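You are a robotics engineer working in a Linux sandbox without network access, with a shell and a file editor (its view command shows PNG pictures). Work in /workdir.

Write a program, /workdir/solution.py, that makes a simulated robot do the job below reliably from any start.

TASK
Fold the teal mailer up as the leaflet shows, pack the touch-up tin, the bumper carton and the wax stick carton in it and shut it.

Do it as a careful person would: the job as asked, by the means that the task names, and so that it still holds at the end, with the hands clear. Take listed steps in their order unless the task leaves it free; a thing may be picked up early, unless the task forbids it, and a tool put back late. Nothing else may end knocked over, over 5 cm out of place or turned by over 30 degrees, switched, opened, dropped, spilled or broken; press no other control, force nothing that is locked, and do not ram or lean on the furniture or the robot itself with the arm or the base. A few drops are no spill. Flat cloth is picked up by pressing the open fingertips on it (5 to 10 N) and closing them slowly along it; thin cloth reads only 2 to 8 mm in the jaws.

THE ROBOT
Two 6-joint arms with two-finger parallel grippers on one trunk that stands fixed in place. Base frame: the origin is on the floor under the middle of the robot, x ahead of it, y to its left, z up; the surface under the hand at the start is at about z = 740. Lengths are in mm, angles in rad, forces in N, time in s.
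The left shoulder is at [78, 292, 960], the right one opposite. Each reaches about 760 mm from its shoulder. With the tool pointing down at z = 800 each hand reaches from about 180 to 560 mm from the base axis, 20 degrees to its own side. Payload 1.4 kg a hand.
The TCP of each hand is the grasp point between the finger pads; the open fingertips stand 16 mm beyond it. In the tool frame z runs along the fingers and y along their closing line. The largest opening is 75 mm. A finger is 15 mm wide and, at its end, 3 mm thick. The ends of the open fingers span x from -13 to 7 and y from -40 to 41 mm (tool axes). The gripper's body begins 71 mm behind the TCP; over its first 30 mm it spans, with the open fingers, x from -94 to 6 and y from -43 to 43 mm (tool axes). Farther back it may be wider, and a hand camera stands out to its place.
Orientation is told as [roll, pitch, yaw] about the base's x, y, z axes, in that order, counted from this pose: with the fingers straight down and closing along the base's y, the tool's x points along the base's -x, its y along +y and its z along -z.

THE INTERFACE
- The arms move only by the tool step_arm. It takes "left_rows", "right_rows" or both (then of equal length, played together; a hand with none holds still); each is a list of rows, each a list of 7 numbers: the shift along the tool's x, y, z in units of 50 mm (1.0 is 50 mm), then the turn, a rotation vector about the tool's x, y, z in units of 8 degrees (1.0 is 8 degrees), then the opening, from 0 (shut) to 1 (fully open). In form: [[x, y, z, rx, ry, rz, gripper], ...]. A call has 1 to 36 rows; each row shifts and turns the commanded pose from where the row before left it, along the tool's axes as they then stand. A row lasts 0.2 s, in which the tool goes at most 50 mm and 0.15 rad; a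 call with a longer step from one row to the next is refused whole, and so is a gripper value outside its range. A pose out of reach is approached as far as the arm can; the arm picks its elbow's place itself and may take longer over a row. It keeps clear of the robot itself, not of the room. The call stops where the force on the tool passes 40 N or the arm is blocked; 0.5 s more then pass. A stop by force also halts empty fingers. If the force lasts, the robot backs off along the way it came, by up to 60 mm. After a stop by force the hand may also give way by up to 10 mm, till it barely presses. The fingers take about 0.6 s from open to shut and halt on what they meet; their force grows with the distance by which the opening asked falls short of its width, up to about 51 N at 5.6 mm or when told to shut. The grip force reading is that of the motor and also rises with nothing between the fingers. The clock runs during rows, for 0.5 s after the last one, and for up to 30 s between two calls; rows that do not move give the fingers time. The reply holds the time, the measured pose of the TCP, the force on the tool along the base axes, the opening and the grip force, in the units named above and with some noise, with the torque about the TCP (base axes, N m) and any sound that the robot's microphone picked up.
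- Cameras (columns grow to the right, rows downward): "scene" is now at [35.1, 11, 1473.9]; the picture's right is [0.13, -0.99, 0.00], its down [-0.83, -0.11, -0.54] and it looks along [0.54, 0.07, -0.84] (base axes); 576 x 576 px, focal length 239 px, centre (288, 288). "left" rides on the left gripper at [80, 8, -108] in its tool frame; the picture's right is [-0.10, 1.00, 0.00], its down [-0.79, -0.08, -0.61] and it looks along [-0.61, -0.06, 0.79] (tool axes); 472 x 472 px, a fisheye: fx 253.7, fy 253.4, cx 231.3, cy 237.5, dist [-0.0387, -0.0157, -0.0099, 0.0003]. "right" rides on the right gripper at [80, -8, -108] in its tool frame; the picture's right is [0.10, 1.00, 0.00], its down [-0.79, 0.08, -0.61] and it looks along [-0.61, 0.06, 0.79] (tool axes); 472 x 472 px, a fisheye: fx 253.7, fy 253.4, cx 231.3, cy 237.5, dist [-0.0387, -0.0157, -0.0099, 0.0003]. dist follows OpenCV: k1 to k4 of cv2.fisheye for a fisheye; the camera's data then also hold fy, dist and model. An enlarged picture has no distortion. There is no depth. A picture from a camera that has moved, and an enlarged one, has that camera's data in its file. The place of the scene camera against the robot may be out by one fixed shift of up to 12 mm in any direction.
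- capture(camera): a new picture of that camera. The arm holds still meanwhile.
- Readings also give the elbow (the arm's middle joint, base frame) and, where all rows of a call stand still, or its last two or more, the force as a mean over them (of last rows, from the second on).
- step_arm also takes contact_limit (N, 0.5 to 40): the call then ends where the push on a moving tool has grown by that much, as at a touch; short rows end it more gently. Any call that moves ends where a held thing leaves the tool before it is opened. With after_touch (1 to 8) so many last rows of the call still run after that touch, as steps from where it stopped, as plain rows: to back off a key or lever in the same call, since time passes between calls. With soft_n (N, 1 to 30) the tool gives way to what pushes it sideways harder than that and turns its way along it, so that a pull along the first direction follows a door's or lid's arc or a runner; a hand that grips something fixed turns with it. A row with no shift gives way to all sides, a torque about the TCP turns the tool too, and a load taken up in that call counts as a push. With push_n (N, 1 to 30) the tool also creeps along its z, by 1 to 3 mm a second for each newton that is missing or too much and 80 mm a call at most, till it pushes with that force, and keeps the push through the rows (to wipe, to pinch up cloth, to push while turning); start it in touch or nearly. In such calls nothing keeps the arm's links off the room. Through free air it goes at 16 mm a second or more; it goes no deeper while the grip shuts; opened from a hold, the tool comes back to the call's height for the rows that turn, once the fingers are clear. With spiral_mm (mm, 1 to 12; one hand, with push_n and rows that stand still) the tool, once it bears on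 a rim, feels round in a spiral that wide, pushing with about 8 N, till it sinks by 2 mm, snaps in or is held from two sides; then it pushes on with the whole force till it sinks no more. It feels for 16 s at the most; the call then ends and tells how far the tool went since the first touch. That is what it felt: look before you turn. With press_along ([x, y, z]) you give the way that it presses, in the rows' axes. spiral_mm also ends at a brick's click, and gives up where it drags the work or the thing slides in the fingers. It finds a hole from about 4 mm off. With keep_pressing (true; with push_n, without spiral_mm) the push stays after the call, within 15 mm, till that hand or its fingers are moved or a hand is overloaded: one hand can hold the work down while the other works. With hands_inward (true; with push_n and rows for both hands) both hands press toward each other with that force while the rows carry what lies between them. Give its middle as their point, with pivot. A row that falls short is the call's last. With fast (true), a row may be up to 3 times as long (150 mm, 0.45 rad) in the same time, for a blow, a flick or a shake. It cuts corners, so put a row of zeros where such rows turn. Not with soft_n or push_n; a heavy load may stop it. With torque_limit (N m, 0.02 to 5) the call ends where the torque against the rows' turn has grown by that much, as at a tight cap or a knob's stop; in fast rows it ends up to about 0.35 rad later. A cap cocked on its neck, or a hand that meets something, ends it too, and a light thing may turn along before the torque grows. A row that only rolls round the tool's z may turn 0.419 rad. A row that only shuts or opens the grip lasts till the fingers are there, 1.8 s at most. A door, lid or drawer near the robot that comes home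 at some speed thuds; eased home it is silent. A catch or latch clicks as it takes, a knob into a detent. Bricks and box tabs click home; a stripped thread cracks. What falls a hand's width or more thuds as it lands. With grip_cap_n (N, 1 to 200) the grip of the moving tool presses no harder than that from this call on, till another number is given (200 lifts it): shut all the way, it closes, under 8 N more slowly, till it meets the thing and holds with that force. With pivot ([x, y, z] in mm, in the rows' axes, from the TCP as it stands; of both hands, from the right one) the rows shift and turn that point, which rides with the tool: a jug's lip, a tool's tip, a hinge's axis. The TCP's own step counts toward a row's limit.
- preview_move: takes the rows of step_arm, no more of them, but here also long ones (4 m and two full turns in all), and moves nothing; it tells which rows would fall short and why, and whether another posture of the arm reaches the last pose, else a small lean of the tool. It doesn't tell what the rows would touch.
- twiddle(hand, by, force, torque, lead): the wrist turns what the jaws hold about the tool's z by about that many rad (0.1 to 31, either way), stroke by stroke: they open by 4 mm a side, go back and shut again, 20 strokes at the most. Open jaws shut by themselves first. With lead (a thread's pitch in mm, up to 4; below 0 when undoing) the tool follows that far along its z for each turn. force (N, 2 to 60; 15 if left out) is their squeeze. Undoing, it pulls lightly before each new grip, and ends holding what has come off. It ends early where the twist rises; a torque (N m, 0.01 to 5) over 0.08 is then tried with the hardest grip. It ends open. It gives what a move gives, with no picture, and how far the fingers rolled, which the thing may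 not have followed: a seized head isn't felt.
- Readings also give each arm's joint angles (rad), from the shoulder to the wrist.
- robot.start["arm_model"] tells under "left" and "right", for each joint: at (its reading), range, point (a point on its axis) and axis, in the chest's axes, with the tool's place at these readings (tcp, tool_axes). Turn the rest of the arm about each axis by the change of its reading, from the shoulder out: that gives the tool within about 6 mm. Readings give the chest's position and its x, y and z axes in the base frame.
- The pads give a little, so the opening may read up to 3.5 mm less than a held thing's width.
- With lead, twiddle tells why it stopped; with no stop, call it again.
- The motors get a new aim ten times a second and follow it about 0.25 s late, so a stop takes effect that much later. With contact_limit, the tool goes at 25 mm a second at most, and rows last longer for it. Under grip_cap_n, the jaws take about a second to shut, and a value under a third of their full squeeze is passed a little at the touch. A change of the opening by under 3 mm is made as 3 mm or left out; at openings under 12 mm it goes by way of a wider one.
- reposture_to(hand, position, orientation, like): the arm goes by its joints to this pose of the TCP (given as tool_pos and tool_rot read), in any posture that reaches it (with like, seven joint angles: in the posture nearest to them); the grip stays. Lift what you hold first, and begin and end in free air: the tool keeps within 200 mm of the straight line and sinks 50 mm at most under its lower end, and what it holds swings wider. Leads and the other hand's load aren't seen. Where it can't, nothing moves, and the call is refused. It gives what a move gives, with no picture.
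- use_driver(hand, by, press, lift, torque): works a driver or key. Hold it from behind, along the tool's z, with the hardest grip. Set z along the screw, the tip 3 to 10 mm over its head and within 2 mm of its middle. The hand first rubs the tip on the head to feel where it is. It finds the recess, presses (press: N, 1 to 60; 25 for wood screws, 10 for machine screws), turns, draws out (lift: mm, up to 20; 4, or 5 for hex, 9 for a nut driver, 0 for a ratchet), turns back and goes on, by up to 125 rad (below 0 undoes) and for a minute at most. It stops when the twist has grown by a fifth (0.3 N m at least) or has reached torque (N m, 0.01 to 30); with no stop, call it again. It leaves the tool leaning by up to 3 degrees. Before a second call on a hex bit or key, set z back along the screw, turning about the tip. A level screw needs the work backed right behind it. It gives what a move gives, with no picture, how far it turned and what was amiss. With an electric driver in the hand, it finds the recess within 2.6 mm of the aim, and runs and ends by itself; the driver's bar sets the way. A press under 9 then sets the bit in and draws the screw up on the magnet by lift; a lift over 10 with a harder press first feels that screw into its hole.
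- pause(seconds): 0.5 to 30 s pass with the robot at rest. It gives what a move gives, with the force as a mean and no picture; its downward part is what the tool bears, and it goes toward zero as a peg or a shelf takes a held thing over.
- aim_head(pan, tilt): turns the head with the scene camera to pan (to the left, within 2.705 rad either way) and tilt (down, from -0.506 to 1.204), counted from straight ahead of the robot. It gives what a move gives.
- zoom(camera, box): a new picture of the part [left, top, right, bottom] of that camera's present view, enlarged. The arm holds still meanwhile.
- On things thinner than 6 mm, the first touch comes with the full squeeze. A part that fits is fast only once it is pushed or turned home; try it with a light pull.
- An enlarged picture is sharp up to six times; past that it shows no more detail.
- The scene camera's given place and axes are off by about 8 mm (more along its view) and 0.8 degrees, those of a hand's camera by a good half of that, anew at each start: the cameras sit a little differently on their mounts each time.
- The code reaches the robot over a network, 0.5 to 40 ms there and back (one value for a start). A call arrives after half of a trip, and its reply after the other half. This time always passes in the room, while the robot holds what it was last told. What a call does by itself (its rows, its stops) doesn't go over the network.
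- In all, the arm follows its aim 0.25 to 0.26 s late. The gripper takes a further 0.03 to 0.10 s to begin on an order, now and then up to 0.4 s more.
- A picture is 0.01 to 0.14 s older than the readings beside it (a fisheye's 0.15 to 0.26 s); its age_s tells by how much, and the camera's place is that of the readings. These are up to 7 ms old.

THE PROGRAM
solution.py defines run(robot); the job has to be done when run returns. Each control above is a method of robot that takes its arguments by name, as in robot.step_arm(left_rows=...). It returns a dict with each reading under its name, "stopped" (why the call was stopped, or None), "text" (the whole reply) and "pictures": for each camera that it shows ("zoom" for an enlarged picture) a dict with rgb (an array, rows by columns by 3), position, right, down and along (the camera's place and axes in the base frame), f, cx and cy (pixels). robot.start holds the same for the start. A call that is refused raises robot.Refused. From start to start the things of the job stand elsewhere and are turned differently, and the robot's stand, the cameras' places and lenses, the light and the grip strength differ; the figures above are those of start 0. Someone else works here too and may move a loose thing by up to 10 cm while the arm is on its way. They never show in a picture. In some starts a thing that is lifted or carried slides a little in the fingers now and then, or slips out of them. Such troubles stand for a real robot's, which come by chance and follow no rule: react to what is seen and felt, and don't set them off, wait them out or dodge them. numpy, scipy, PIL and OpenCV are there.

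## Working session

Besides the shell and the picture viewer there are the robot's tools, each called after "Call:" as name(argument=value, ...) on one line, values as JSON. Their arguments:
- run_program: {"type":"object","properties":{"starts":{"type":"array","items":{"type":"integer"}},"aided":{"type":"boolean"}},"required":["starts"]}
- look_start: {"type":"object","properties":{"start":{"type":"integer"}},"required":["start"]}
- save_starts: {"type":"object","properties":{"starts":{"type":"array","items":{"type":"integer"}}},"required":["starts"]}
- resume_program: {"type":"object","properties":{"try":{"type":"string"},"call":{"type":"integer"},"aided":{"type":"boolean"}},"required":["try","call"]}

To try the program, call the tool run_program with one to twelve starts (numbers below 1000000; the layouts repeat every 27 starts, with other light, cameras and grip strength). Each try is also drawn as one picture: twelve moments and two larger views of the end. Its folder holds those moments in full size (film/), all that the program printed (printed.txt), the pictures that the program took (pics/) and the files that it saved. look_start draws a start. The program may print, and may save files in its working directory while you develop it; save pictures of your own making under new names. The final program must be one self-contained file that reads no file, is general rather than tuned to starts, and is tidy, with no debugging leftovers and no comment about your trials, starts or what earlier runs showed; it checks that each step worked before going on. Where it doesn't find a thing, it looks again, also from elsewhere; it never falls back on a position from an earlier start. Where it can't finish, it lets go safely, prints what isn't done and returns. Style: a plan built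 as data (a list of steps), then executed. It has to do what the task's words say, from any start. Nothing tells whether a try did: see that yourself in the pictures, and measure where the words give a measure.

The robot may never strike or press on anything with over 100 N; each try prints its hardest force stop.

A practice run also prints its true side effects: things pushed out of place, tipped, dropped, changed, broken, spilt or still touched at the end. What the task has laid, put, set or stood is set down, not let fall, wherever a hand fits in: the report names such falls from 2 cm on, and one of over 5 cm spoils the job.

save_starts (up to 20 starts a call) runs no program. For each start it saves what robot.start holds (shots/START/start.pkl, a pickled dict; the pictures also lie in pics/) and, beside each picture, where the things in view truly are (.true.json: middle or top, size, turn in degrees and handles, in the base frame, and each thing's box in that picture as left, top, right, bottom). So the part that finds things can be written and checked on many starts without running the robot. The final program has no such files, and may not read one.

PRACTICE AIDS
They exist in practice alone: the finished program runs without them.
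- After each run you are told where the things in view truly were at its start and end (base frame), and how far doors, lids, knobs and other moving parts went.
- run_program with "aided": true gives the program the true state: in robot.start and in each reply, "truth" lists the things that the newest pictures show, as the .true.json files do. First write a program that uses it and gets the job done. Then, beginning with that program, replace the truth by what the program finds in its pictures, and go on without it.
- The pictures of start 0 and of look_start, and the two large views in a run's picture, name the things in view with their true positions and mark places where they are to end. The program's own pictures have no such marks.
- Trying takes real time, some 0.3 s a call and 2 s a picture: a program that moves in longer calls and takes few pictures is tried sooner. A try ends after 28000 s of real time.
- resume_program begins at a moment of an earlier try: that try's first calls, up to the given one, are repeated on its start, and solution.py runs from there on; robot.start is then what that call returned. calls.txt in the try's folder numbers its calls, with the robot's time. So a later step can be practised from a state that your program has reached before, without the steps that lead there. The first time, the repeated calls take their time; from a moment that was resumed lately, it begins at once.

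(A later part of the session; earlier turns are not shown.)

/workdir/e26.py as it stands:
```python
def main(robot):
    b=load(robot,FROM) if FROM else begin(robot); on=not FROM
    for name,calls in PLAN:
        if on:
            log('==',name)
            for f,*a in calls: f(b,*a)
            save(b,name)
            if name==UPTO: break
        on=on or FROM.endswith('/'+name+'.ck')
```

```bash
cd /workdir && ls && wc -l base.py card.py track.py mount.py bot.py steps.py plan.py e26.py dev.py geo.py
```

```text
an1.py
an10.py
an11.py
an12.py
an13.py
an14.py
an15.py
an16.py
an2.py
an3.py
an4.py
an5.py
an6.py
an7.py
an8.py
an9.py
balls.npy
base.py
bot.py
card.py
coll.pkl
d1.py
d10.py
d11.py
d12.py
d13.py
d2.py
d3.py
d4.py
d5.py
d6.py
d7.py
d8.py
d9.py
dev.py
e1.py
e10.py
e11.py
e12.py
e13.py
e14.py
e15.py
e16.py
e17.py
e18.py
e19.py
e2.py
e20.py
e21.py
e22.py
e23.py
e24.py
e25.py
e26.py
e27.py
e3.py
e4.py
e5.py
e6.py
e7.py
e8.py
e9.py
geo.py
geo1.py
go.sh
kin.py
last.sh
lib0.py
lib1.py
mk.sh
mont.py
mount.py
pics
plan.py
rect.py
runs
shots
solution.py
start0
steps.py
tr.py
track.py
vis0.py
   89 base.py
   26 card.py
   96 track.py
   18 mount.py
  134 bot.py
  162 steps.py
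   21 plan.py
    9 e26.py
   52 dev.py
  132 geo.py
  739 total
```

```bash
cd /workdir && cat steps.py plan.py
```

```text
PARK=Way((260,300,170),ori(270,10,150))
def park(b,h='both'): b.go(h,PARK,frame=DESK)
def drag(b,N,pts={'left':(-120,0),'right':(120,0)}):
    R=ori(300)
    def W(h,X,z,f=None,**k): p=ap(inv(DESK)@X,(*pts[h],0)); return Way((p[0]*SIDE[h],p[1],z),R,0,f,**k)
    b.go({h:[W(h,b.M,70),W(h,b.M,35)] for h in HANDS},frame=DESK)
    for h in HANDS: b.sight(h,'drag')
    b.go({h:[W(h,b.M,8,step=10),W(h,b.M,2,(0,0,-6),step=3)] for h in HANDS},frame=DESK)
    for i in range(3):
        M=b.M; pts={h:ap(inv(M)@b.a[h].now,TIP)[:2] for h in HANDS}; w={}
        if max(norm(ap(N,(*p,0))-ap(M,(*p,0))) for p in pts.values())<5: break
        for h in HANDS:
            d=(ap(N,(*pts[h],0))-ap(M,(*pts[h],0)))@DESK[:3,:3]*A(SIDE[h],1,1)
            w[h]=[W(h,mix(M,N,t),2,d/max(norm(d),5)*2.5+A(0,0,-6),step=8) for t in np.linspace(0,1,5)[1:]]+[W(h,N,2,(0,0,-6))]
        b.go(w,frame=DESK); b.M=N; far=max(norm(ap(N,(*p,0))-ap(M,(*p,0))) for p in pts.values())
        b.sight('left','dragged',moved=3+far/8); b.sight('right','dragged'); tell(b,'dragged',*HANDS)
    pts={h:ap(inv(b.M)@b.a[h].now,TIP)[:2] for h in HANDS}
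    b.go({h:[W(h,b.M,3),W(h,b.M,12),W(h,b.M,70)] for h in HANDS},frame=DESK)
def anchor(b,h,p,R,gap,force=22,over=90,spread=0):
    """presses the mailer onto the table with the fingertips; spreading them props its front wall up from inside"""
    up=-R[:,2]; b.go(h,Way(A(*p,0)+up*over,R,gap/75),Way(A(*p,0)+up*25,R),hold=2); b.sight(h,'anchor'); b.go(h,Way(A(*p,3)+up*6,R,step=8),hold=0)
    if spread: b.go(h,Way((*p,8),R,spread/75,step=2),hold=2,trim=1); b.ang.update({k:min(b.ang[k],85) for k in('front','back')})
    b.go(h,*[Way((*p,2),R,f=(0,0,-force*t*t),step=3) for t in np.linspace(.2,1,9)]); b.hold=(h,p,R,force); b.gap=gap; tell(b,f'held {b.a[h].F}',h)
def let_go(b,over=90):
    h,p,R,force=b.hold; up=-R[:,2]; b.go(h,*[Way((*p,2),R,f=(0,0,-force*t*t)) for t in np.linspace(.8,.2,5)],Way((*p,6),R),Way((*p,10),R,getattr(b,'gap',44)/75,step=2),Way(A(*p,0)+up*over,R)); b.hold=None
def braced(b,h,*ways,**k):
    """moves a hand while the one that holds the mailer down pushes back against it"""
    if not b.hold: return b.go(h,*ways,**k)
    o,p,R,force=b.hold
    return b.go({h:ways,o:[Way((*p,2),R,f=(.4*w.f[0],-.4*w.f[1],-force) if w.f is not None else (0,0,-force)) for w in ways]},**k)
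def named(h,n): return n if n in PANELS else h+' '+n
def spot(b,h,panel,p,**ang):
    """where a point of the flat blank is, in the right hand's terms"""
    m=A(SIDE[h],1,1); return ap(fold(dict(b.ang,**{named(h,k):x for k,x in ang.items()}))[named(h,panel)],A(*p,0)[:3]*m)*m
def lift(b,h,panels,edge,goal,top=62,finger=-1,tilt=0,lean=8,wide=75,first=90):
    """bends a flat panel up by its edge: the inner face of an open finger bears on the edge, always along the panel"""
    panel=panels[-1]; _,o,d,outline=PANELS[named('right',panel)]; d=A(*d,0); r=(A(*edge)-o)@d[:2]+len(panels)-1; hinge=A(*edge,0)-r*d; out=math.atan2(d[1],d[0])/D
    up=A(0,0,1); moved=2; need=1.05*np.ptp(np.array(outline)@A(d[1],-d[0]))/r; deep=0
    def W(a,x=0,z=0,push=0,bend=0,down=0,**k):
        c,s=cs(a); e=c*d+s*up; R=ori(out+90*finger,lean+deep,out+180)@ry(-np.interp(a,(10,40),(0,tilt)))
        gap=min(wide,np.interp(a,(20,60),(75,55)))
        return Way(hinge+(r+x)*e+(z-1+min(a/5,2))*up,R,gap/75,-push*e+bend*(c*up-s*d)-down*up,(3,gap/2*finger,16-deep),**k)
    def height(): return spot(b,h,panel,edge)[2]-MID
    b.go(h,W(0,9,90))
    for attempt in range(6):
        deep=0; b.go(h,W(0,12,19+height()),hold=2); b.sight(h,'lift',moved=moved,**{p:12 if p==panel else 3 for p in panels}); now=max(math.asin(height()/r)/D,0); tell(b,f'bend {height():.0f}')
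        if height()>goal: return b.go(h,W(0,20,100))
        down=4*(now<3); deep=0 if down else min(height(),9); firm=8 if deep<5 else 5; end=top if deep>4 else min(top,first)
        b.go(h,W(now,7,8,step=7),W(now,7,down=down/2,step=3),W(now,7,down=down),trim=0 if down else 2)
        braced(b,h,*[W(now,7-7*t,0,(firm+.75*down)*t,0,down) for t in np.linspace(0,1,9)[1:]]); tell(b,'in',h)
        braced(b,h,W(now,0,0,firm+down/2,0,down/2),W(now,0,0,firm,0,down/4),hold=0); moved=2
        for lo,hi in itertools.pairwise(np.linspace(now,end,math.ceil((end-now)/24)+1)):
            braced(b,h,*[W(a,0,0,firm,need*min((a-now)/15,1),step=4,ang={panel:a}) for a in np.linspace(lo,hi,5)[1:]],hold=0); a=hi; b.picture(h); tell(b,round(a),h)
            if b.miss(h)@(cs(a)[0]*d+cs(a)[1]*up)<-18: moved=5; break
        else: b.wait(2)
        rest=max(now,(a-12)*.5); braced(b,h,W(a,0,0,4,need),W(a,0),W(a,10+deep,step=8),W(a/2,14+deep,ang={panel:rest}))
    raise Trouble('the edge would not come up')
def raise_back(b,h,top):
    """one open finger goes under the root of the lifted wing and swings the lid and the back wall up"""
    def W(a,r=20,below=0,f=0,w=33,**k):
        X=fold({'back':a,'right wing':w})['right wing']; c,s=cs(np.interp(a,(0,30,100),(-15,5,45)))
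        y=X[:3,2]; z=X[:3,:3]@A(-c,-s,0)
        return Way(ap(X,(92.4+r,186,-MID-below)),np.c_[np.cross(y,z),y,z],40/75,y*f,(3,-20,16),**k)
    b.go(h,W(0,110,0,w=45),W(0,85,14),hold=2); b.sight(h,'wing',wing=8); wing=b.ang[h+' wing']
    b.go(h,W(0,66,7+60*math.sin(max(33-wing,0)*D),step=8),W(0,40,6,step=6),W(0,22,3,step=4)); tell(b,'under',h)
    for lo,hi in((0,30),(30,top)):
        b.go(h,*[W(a,f=2,step=10,ang={'back':a,'wing':36}) for a in np.linspace(lo,hi,8)[1:]]); tell(b,hi,h)
    b.wait(3); rest=top*.47
    b.go(h,*[W(a,ang={'back':max(a,rest)}) for a in np.linspace(top,rest,6)[1:]],W(rest-8,30,6),W(rest-8,100,10,ang={'wing':32}),hold=2); b.sight(h,'rest',back=10,lid=6,wing=8); tell(b,'rest')
def back_way(a,off=0,u=78,**k):
    r=np.interp(a,(0,40,120,150),(128,120,120,105)); c,s=cs(a); yaw=np.interp(a,(0,15,50,90,150),(-22,-18,-5,5,0)); off=off+5
    return Way((u,56.5+r*c+off*s,max(5,r*s-off*c)),rz(yaw)@ori(270,56,180),0,**k)
def press_wall(b,h,wall,u,R,goal=165):
    """presses a wall that lies folded over the base down hard, so that its crease sets at a right angle"""
    sv=1 if wall=='back' else -1
    def W(a,f): c,s=cs(a); return Way((u,sv*(56.4+57*c+4.5*s),57*s-4.5*c),R,0,(0,-sv*min(.6*f,4),-f))
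    def reached(): p=b.where(h); return math.atan2(p[2]-MID-3,sv*p[1]-56.4)/D
    b.go(h,*[W(a,f) for a,f in zip(np.linspace(141,150,12),np.linspace(3,23,12))],hold=10); tell(b,f'{reached():.0f}',h)
    for f in(25.5,26.5,28,30):
        b.go(h,W(152,f),hold=12); b.picture(h); tell(b,f'{f} {reached():.0f} {b.a[h].F}',h)
        if reached()>goal: break
    b.wait(3); b.ang.update({f'{k} {wall} ear':np.interp(reached(),(145,154,166),(0,-15,-41)) for k in HANDS}); b.go(h,*[W(152,f*t) for t in(.8,.6,.4,.2)],W(145,0))
def crease_back(b,h):
    """a shut finger bends the back wall over by the lid, then slides down onto the wall and presses it"""
    def W(a,r,u,R,f=0,**k): c,s=cs(a); return Way((u,56.5+r*c+5*s,r*s-5*c),R,0,(0,-s*f,c*f),step=12,**k)
    over=((114,115,78,ori(295,45,195)),(131,100,62,ori(305,30,215)),(139,80,48,ori(310,18,240)),(142,60,40,ori(310,18,245)))
    now=b.ang['back']
    b.go(h,back_way(now,15,200),back_way(now,15,170),hold=2); b.sight(h,'lid',back=8); now=b.ang['back']; b.go(h,back_way(now,15))
    b.go(h,*[back_way(a,ang={'back':a}) for a in np.linspace(now,100,6)[1:]]); tell(b,100,h)
    for x in over: b.go(h,W(*x,f=2*(x[1]>90),ang={'back':x[0]}),hold=0); b.picture(h); tell(b,x[0],h)
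    press_wall(b,h,'back',40,over[-1][-1]); snap(b)
    b.go(h,*[W(x[0]-5,*x[1:],ang={'back':x[0]-5}) for x in over[::-1]],back_way(100,ang={'back':96}),back_way(84),back_way(84,0,180),hold=2); b.sight(h,'rest',back=10,lid=6,**{k+'_back_ear':12 for k in HANDS}); tell(b,'rest')
def push_wing(b,h,r,**goal):
    """pushes the lid back by one of its wings"""
    R=ori(350,48,112); now={k:b.ang[named(h,k)] for k in goal}
    def W(t,off=0,out=0,**k):
        ang={c:now[c]+(x-now[c])*t for c,x in goal.items()}
        return Way(spot(b,h,'wing',(92.4+r,186,MID+4+off),**ang)+A(out,0,0),R,0,ang=ang if t else None,**k)
    b.go(h,W(0,25,70),W(0,22),hold=2); b.sight(h,'wing',back=4,lid=3,wing=6); now={k:b.ang[named(h,k)] for k in goal}
    b.go(h,W(0,4),*[W(t,step=8) for t in(.25,.5,.75,1)],hold=5); b.picture(h); tell(b,'pushed',h)
    b.go(h,W(.5,step=10),W(0,15),hold=2); b.ang.update({named(h,k):x*.7+now[k]*.3 for k,x in goal.items()}); b.sight(h,'rest',back=8,lid=5,wing=12); tell(b,'rest')
def flatten_wing(b,h): push_wing(b,h,45,wing=-32,lid=-6)
def lean_lid(b,h): push_wing(b,h,25,back=72,wing=20)
def crease_front(b,h,u=-20):
    """a shut finger takes the lifted front wall by its edge, bends it over and presses it down until its crease has set"""
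    def W(a,off=0,f=0,**k):
        c,s=cs(a); C,S=cs(max(a,90)); off+=4.5; R=ori(350,np.interp(a,(60,140),(7,22)),np.interp(a,(60,140),(90,125)))
        return Way((u,-56.4-69*c+12*C-off*S,max(69*s-12*S-off*C,4)),R,0,(0,f*s,f*c),**k)
    w=W(b.ang['front'],8); b.go(h,Way(w.p+A(0,0,90),w.R,0),Way(w.p+A(0,0,30),w.R),hold=2); b.sight(h,'front',front=8); now=b.ang['front']
    b.go(h,W(now,8,step=8),W(now))
    for lo,hi in((now,90),(90,140)):
        if lo<hi: braced(b,h,*[W(a,f=3,step=10,ang={'front':a}) for a in np.linspace(lo,hi,8)[1:]]); tell(b,hi,h)
    press_wall(b,h,'front',u,W(140).R)
    braced(b,h,*[W(a,ang={'front':max(a,96)}) for a in np.linspace(145,82,6)[1:]]); w=W(82,5); b.go(h,Way(w.p+A(0,0,60),w.R),hold=2); b.sight(h,'rest',front=8,**{k+'_front_ear':12 for k in HANDS}); tell(b,'rest')
EAR_POSES={'front':((275,58,178),(270,58,172),(270,58,165),(275,58,170)),'back':((280,58,180),(272,58,148),(270,56,110),(270,54,100))}
def fold_ear(b,h,wall,top=155,secs=3):
    """a shut finger sweeps an ear round its crease, far enough that it springs back to a right angle"""
    ear=wall+' ear'; sv,z=(1,29) if wall=='back' else (-1,22)
    def W(a,off=0,up=0,f=0,**k):
        r=np.interp(a,(0,90,140),(44,33,42))
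        X=fold({wall:b.ang[wall],'right '+ear:a})['right '+ear]
        R=ori(*[np.interp(a,(0,45,90,150),c) for c in zip(*EAR_POSES[wall])]); off+=np.interp(a,(-45,0),(8,0))
        return Way(ap(X,(100+r,sv*(56.4+z),-MID-4-off))-R[:,2]*up,R,0,X[:3,2]*f,**k)
    now=b.ang[h+' '+ear]; b.go(h,W(now,12,up=130),W(now,12,up=55),hold=2); b.sight(h,'ear',**{ear:6,wall:4}); tell(b,'over',h)
    b.go(h,W(now,12,step=12))
    for lo,hi in((now,min(now+50,50)),(min(now+50,50),90),(90,top)):
        b.go(h,*[W(a,f=1.2*(a>100),step=8,ang={ear:a}) for a in np.linspace(lo,hi,6)[1:]]); b.picture(h); tell(b,hi,h)
    b.wait(secs); rest=top*.57
    b.go(h,*[W(a,step=10,ang={ear:max(a,rest)}) for a in np.linspace(top,rest-10,6)[1:]],W(rest-10,6,up=40),W(rest-10,6,up=70),hold=2); b.sight(h,'rest',**{ear:10,wall:4}); tell(b,'rest')
def firmly(b,h,ways,more=None,most=5):
    """goes through the waypoints one by one, leaning harder on whatever holds the hand back"""
    more=np.zeros(3) if more is None else more
    for w in ways:
        w.f=more+(0 if w.f is None else A(*w.f)); braced(b,h,w,hold=0); more[:]=np.clip(more-.15*b.miss(h),-most,most)
def roll_side(b,h,v=-8):
    """raises a side wall; one finger then holds it up while the other turns the inner wall over the ears, and the two pinch its tabs home"""
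    def state(outer,bend): top=np.interp(bend,(40,55,125,140),(8,15,80,88)); return {'outer':outer,'top':top,'inner':bend-top}
    def point(outer,bend,s,off=0): return ap(fold({'right '+k:x for k,x in state(outer,bend).items()})['right inner'],(179.2+s,v,-MID-off))
    def W(p,lean,gap,f=(0,0),**k): return Way(p,ry(lean)@ori(270,30,90),gap/75,(-f[0],0,-f[1]),(2,gap/2,16),**k)
    def rising(outer,s,gap,bend=40): return W(point(outer,bend,s,1),57,gap,2.5*cs(65-outer)*(1,-1),step=8,ang=state(outer,bend))
    def turning(bend,s):
        p=point(90,bend,s); d=p-A(104.8,v,min(np.interp(bend,(55,125),(60,54)),p[2]))
        f=np.interp(bend,(55,90,125,150,180),(4,2.5,2,1,0)),np.interp(bend,(55,90,125,150,180),(3,5.5,5,4,2))
        return W(p,math.atan2(d[2],-d[0])/D,norm(d)+np.interp(bend,(95,115),(3,0)),f,step=8,ang=state(90,bend))
    e=spot(b,h,'inner',(247.5,v)); more=np.zeros(3)
    b.go(h,W((290,v,90),57,0),W((270,v,20),57,0),W((e[0]+14,v,6),57,0,step=10),W((max(e[0]-e[2],200),v,6),57,0,step=6),W(point(0,50,30,1),57,0,step=5),W(point(0,50,13,1),57,0,step=5)); tell(b,'under',h)
    for name,path in(('up',[rising(*x) for x in((8,13,0),(20,13,0),(35,13,0),(50,13,0))]),('upright',[rising(*x) for x in((63,13,6),(74,14,16),(83,15,26,48))]+[turning(55,16)])):
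        firmly(b,h,path,more); b.picture(h); tell(b,f'{name} {more}',h)
    for path in(((70,16),(81,16),(92,17)),((103,17),(114,18),(125,19),(135,22)),((139,33),(140,45),(141,56),(143,56)),((153,56),(163,56),(172,56))):
        firmly(b,h,[turning(*x) for x in path],more); b.picture(h); tell(b,path[-1],h)
    R=ori(270,30,90); b.go(h,Way((100,v,15),R,11/75,step=2),Way((100,v,15),R,0),hold=5); b.picture(h); tell(b,f"pinch {b.r[h+'_gripper_force']}",h)
    b.ang.update({h+' top':70,h+' inner':109,h+' front ear':90,h+' back ear':90,'front':90,'back':88})
    b.go(h,Way((99,v,15),R,26/75),Way((99,v,15),R),Way((99,v-40,100),R),hold=2); b.picture(h); tell(b,'rolled')
def straighten(b,h,wall,top=92):
    """pushes the front or back wall upright from outside"""
    sv=1 if wall=='back' else -1
    def W(a,off=0,up=0,f=0,**k):
        w=back_way(a,off,**k) if sv>0 else Way(ap(fold({wall:a})[wall],(90,-105,-MID-off-10)),ori(270,56,180),0,**k)
        w.p-=w.R[:,2]*up; w.f=(0,-sv*f,0); return w
    now=b.ang[wall]; b.go(h,W(now,14,150),W(now,14,100 if sv>0 else 60),hold=2); b.sight(h,'wall',**{wall:6}); now=b.ang[wall]
    b.go(h,W(now,14),W(now)); firmly(b,h,[W(a,f=1.5,ang={wall:a}) for a in(*np.linspace(now,top,4)[1:],top)]); b.wait(2); b.picture(h); tell(b,'pushed',h)
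    b.go(h,W(top),W(80,10,step=6),W(80,10,100 if sv>0 else 60),hold=2); b.sight(h,'rest',**{wall:6}); tell(b,'rest'); b.go(h,W(80,10,150))
SWAP=Way((230,-30,190),ori(300,30,180))
def swap(b): b.go('both',SWAP)
def hand(b,h,w): b.go(h,w)
PLAN=[
 ('drag1',[(drag,flat(328,0,-90))]),
 ('wing',[(anchor,'left',(105,186),ori(270,15,90),50),(lift,'right',('wing',),(152.5,186),20,50),(let_go,)]),
 ('raise',[(anchor,'left',(60,0),ori(0,38,115),0),(raise_back,'right',108),(let_go,)]),
 ('drag2',[(drag,flat(408,0,-90),{'left':(-205,0),'right':(205,0)})]),
 ('back',[(anchor,'left',(210,0),ori(270),50),(crease_back,'right')]),
 ('lean',[(lean_lid,'right'),(let_go,)]),
 ('frontlift',[(park,'right'),(anchor,'left',(42,-8),ori(345,36,175),0,23,130),(lift,'right',('front',),(72,-125.3),26,68,1,10,12,40,27),(let_go,130)]),
 ('front',[(anchor,'left',(174,2),ori(0,35,180),44,26,110),(crease_front,'right'),(let_go,)]),
 ('rightears',[(swap,),(anchor,'left',(50,0),ori(0,26,180),30,22,90,75),(fold_ear,'right','back'),(fold_ear,'right','front'),(let_go,)]),
 ('leftears',[(swap,),(anchor,'right',(50,0),ori(0,26,180),30,22,90,75),(fold_ear,'left','back'),(fold_ear,'left','front')]),
 ('leftlift',[(let_go,25),(anchor,'right',(60,-18),ori(0,17,172),0,22,40),(lift,'left',('outer','top','inner'),(247.5,-5),14,56,-1,24)]),
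 ('straight',[(straighten,'left','back',89),(straighten,'left','front',90)]),
 ('leftroll',[(roll_side,'left'),(hand,'left',SWAP),(let_go,110),(swap,)]),
 ('flatten',[(anchor,'left',(55,-18),ori(0,17,172),0,22,110),(flatten_wing,'right')]),
 ('rightlift',[(lift,'right',('outer','top','inner'),(247.5,-5),14,54,-1,24)]),
 ('rightroll',[(roll_side,'right'),(hand,'right',SWAP),(let_go,110),(swap,)]),
]
```

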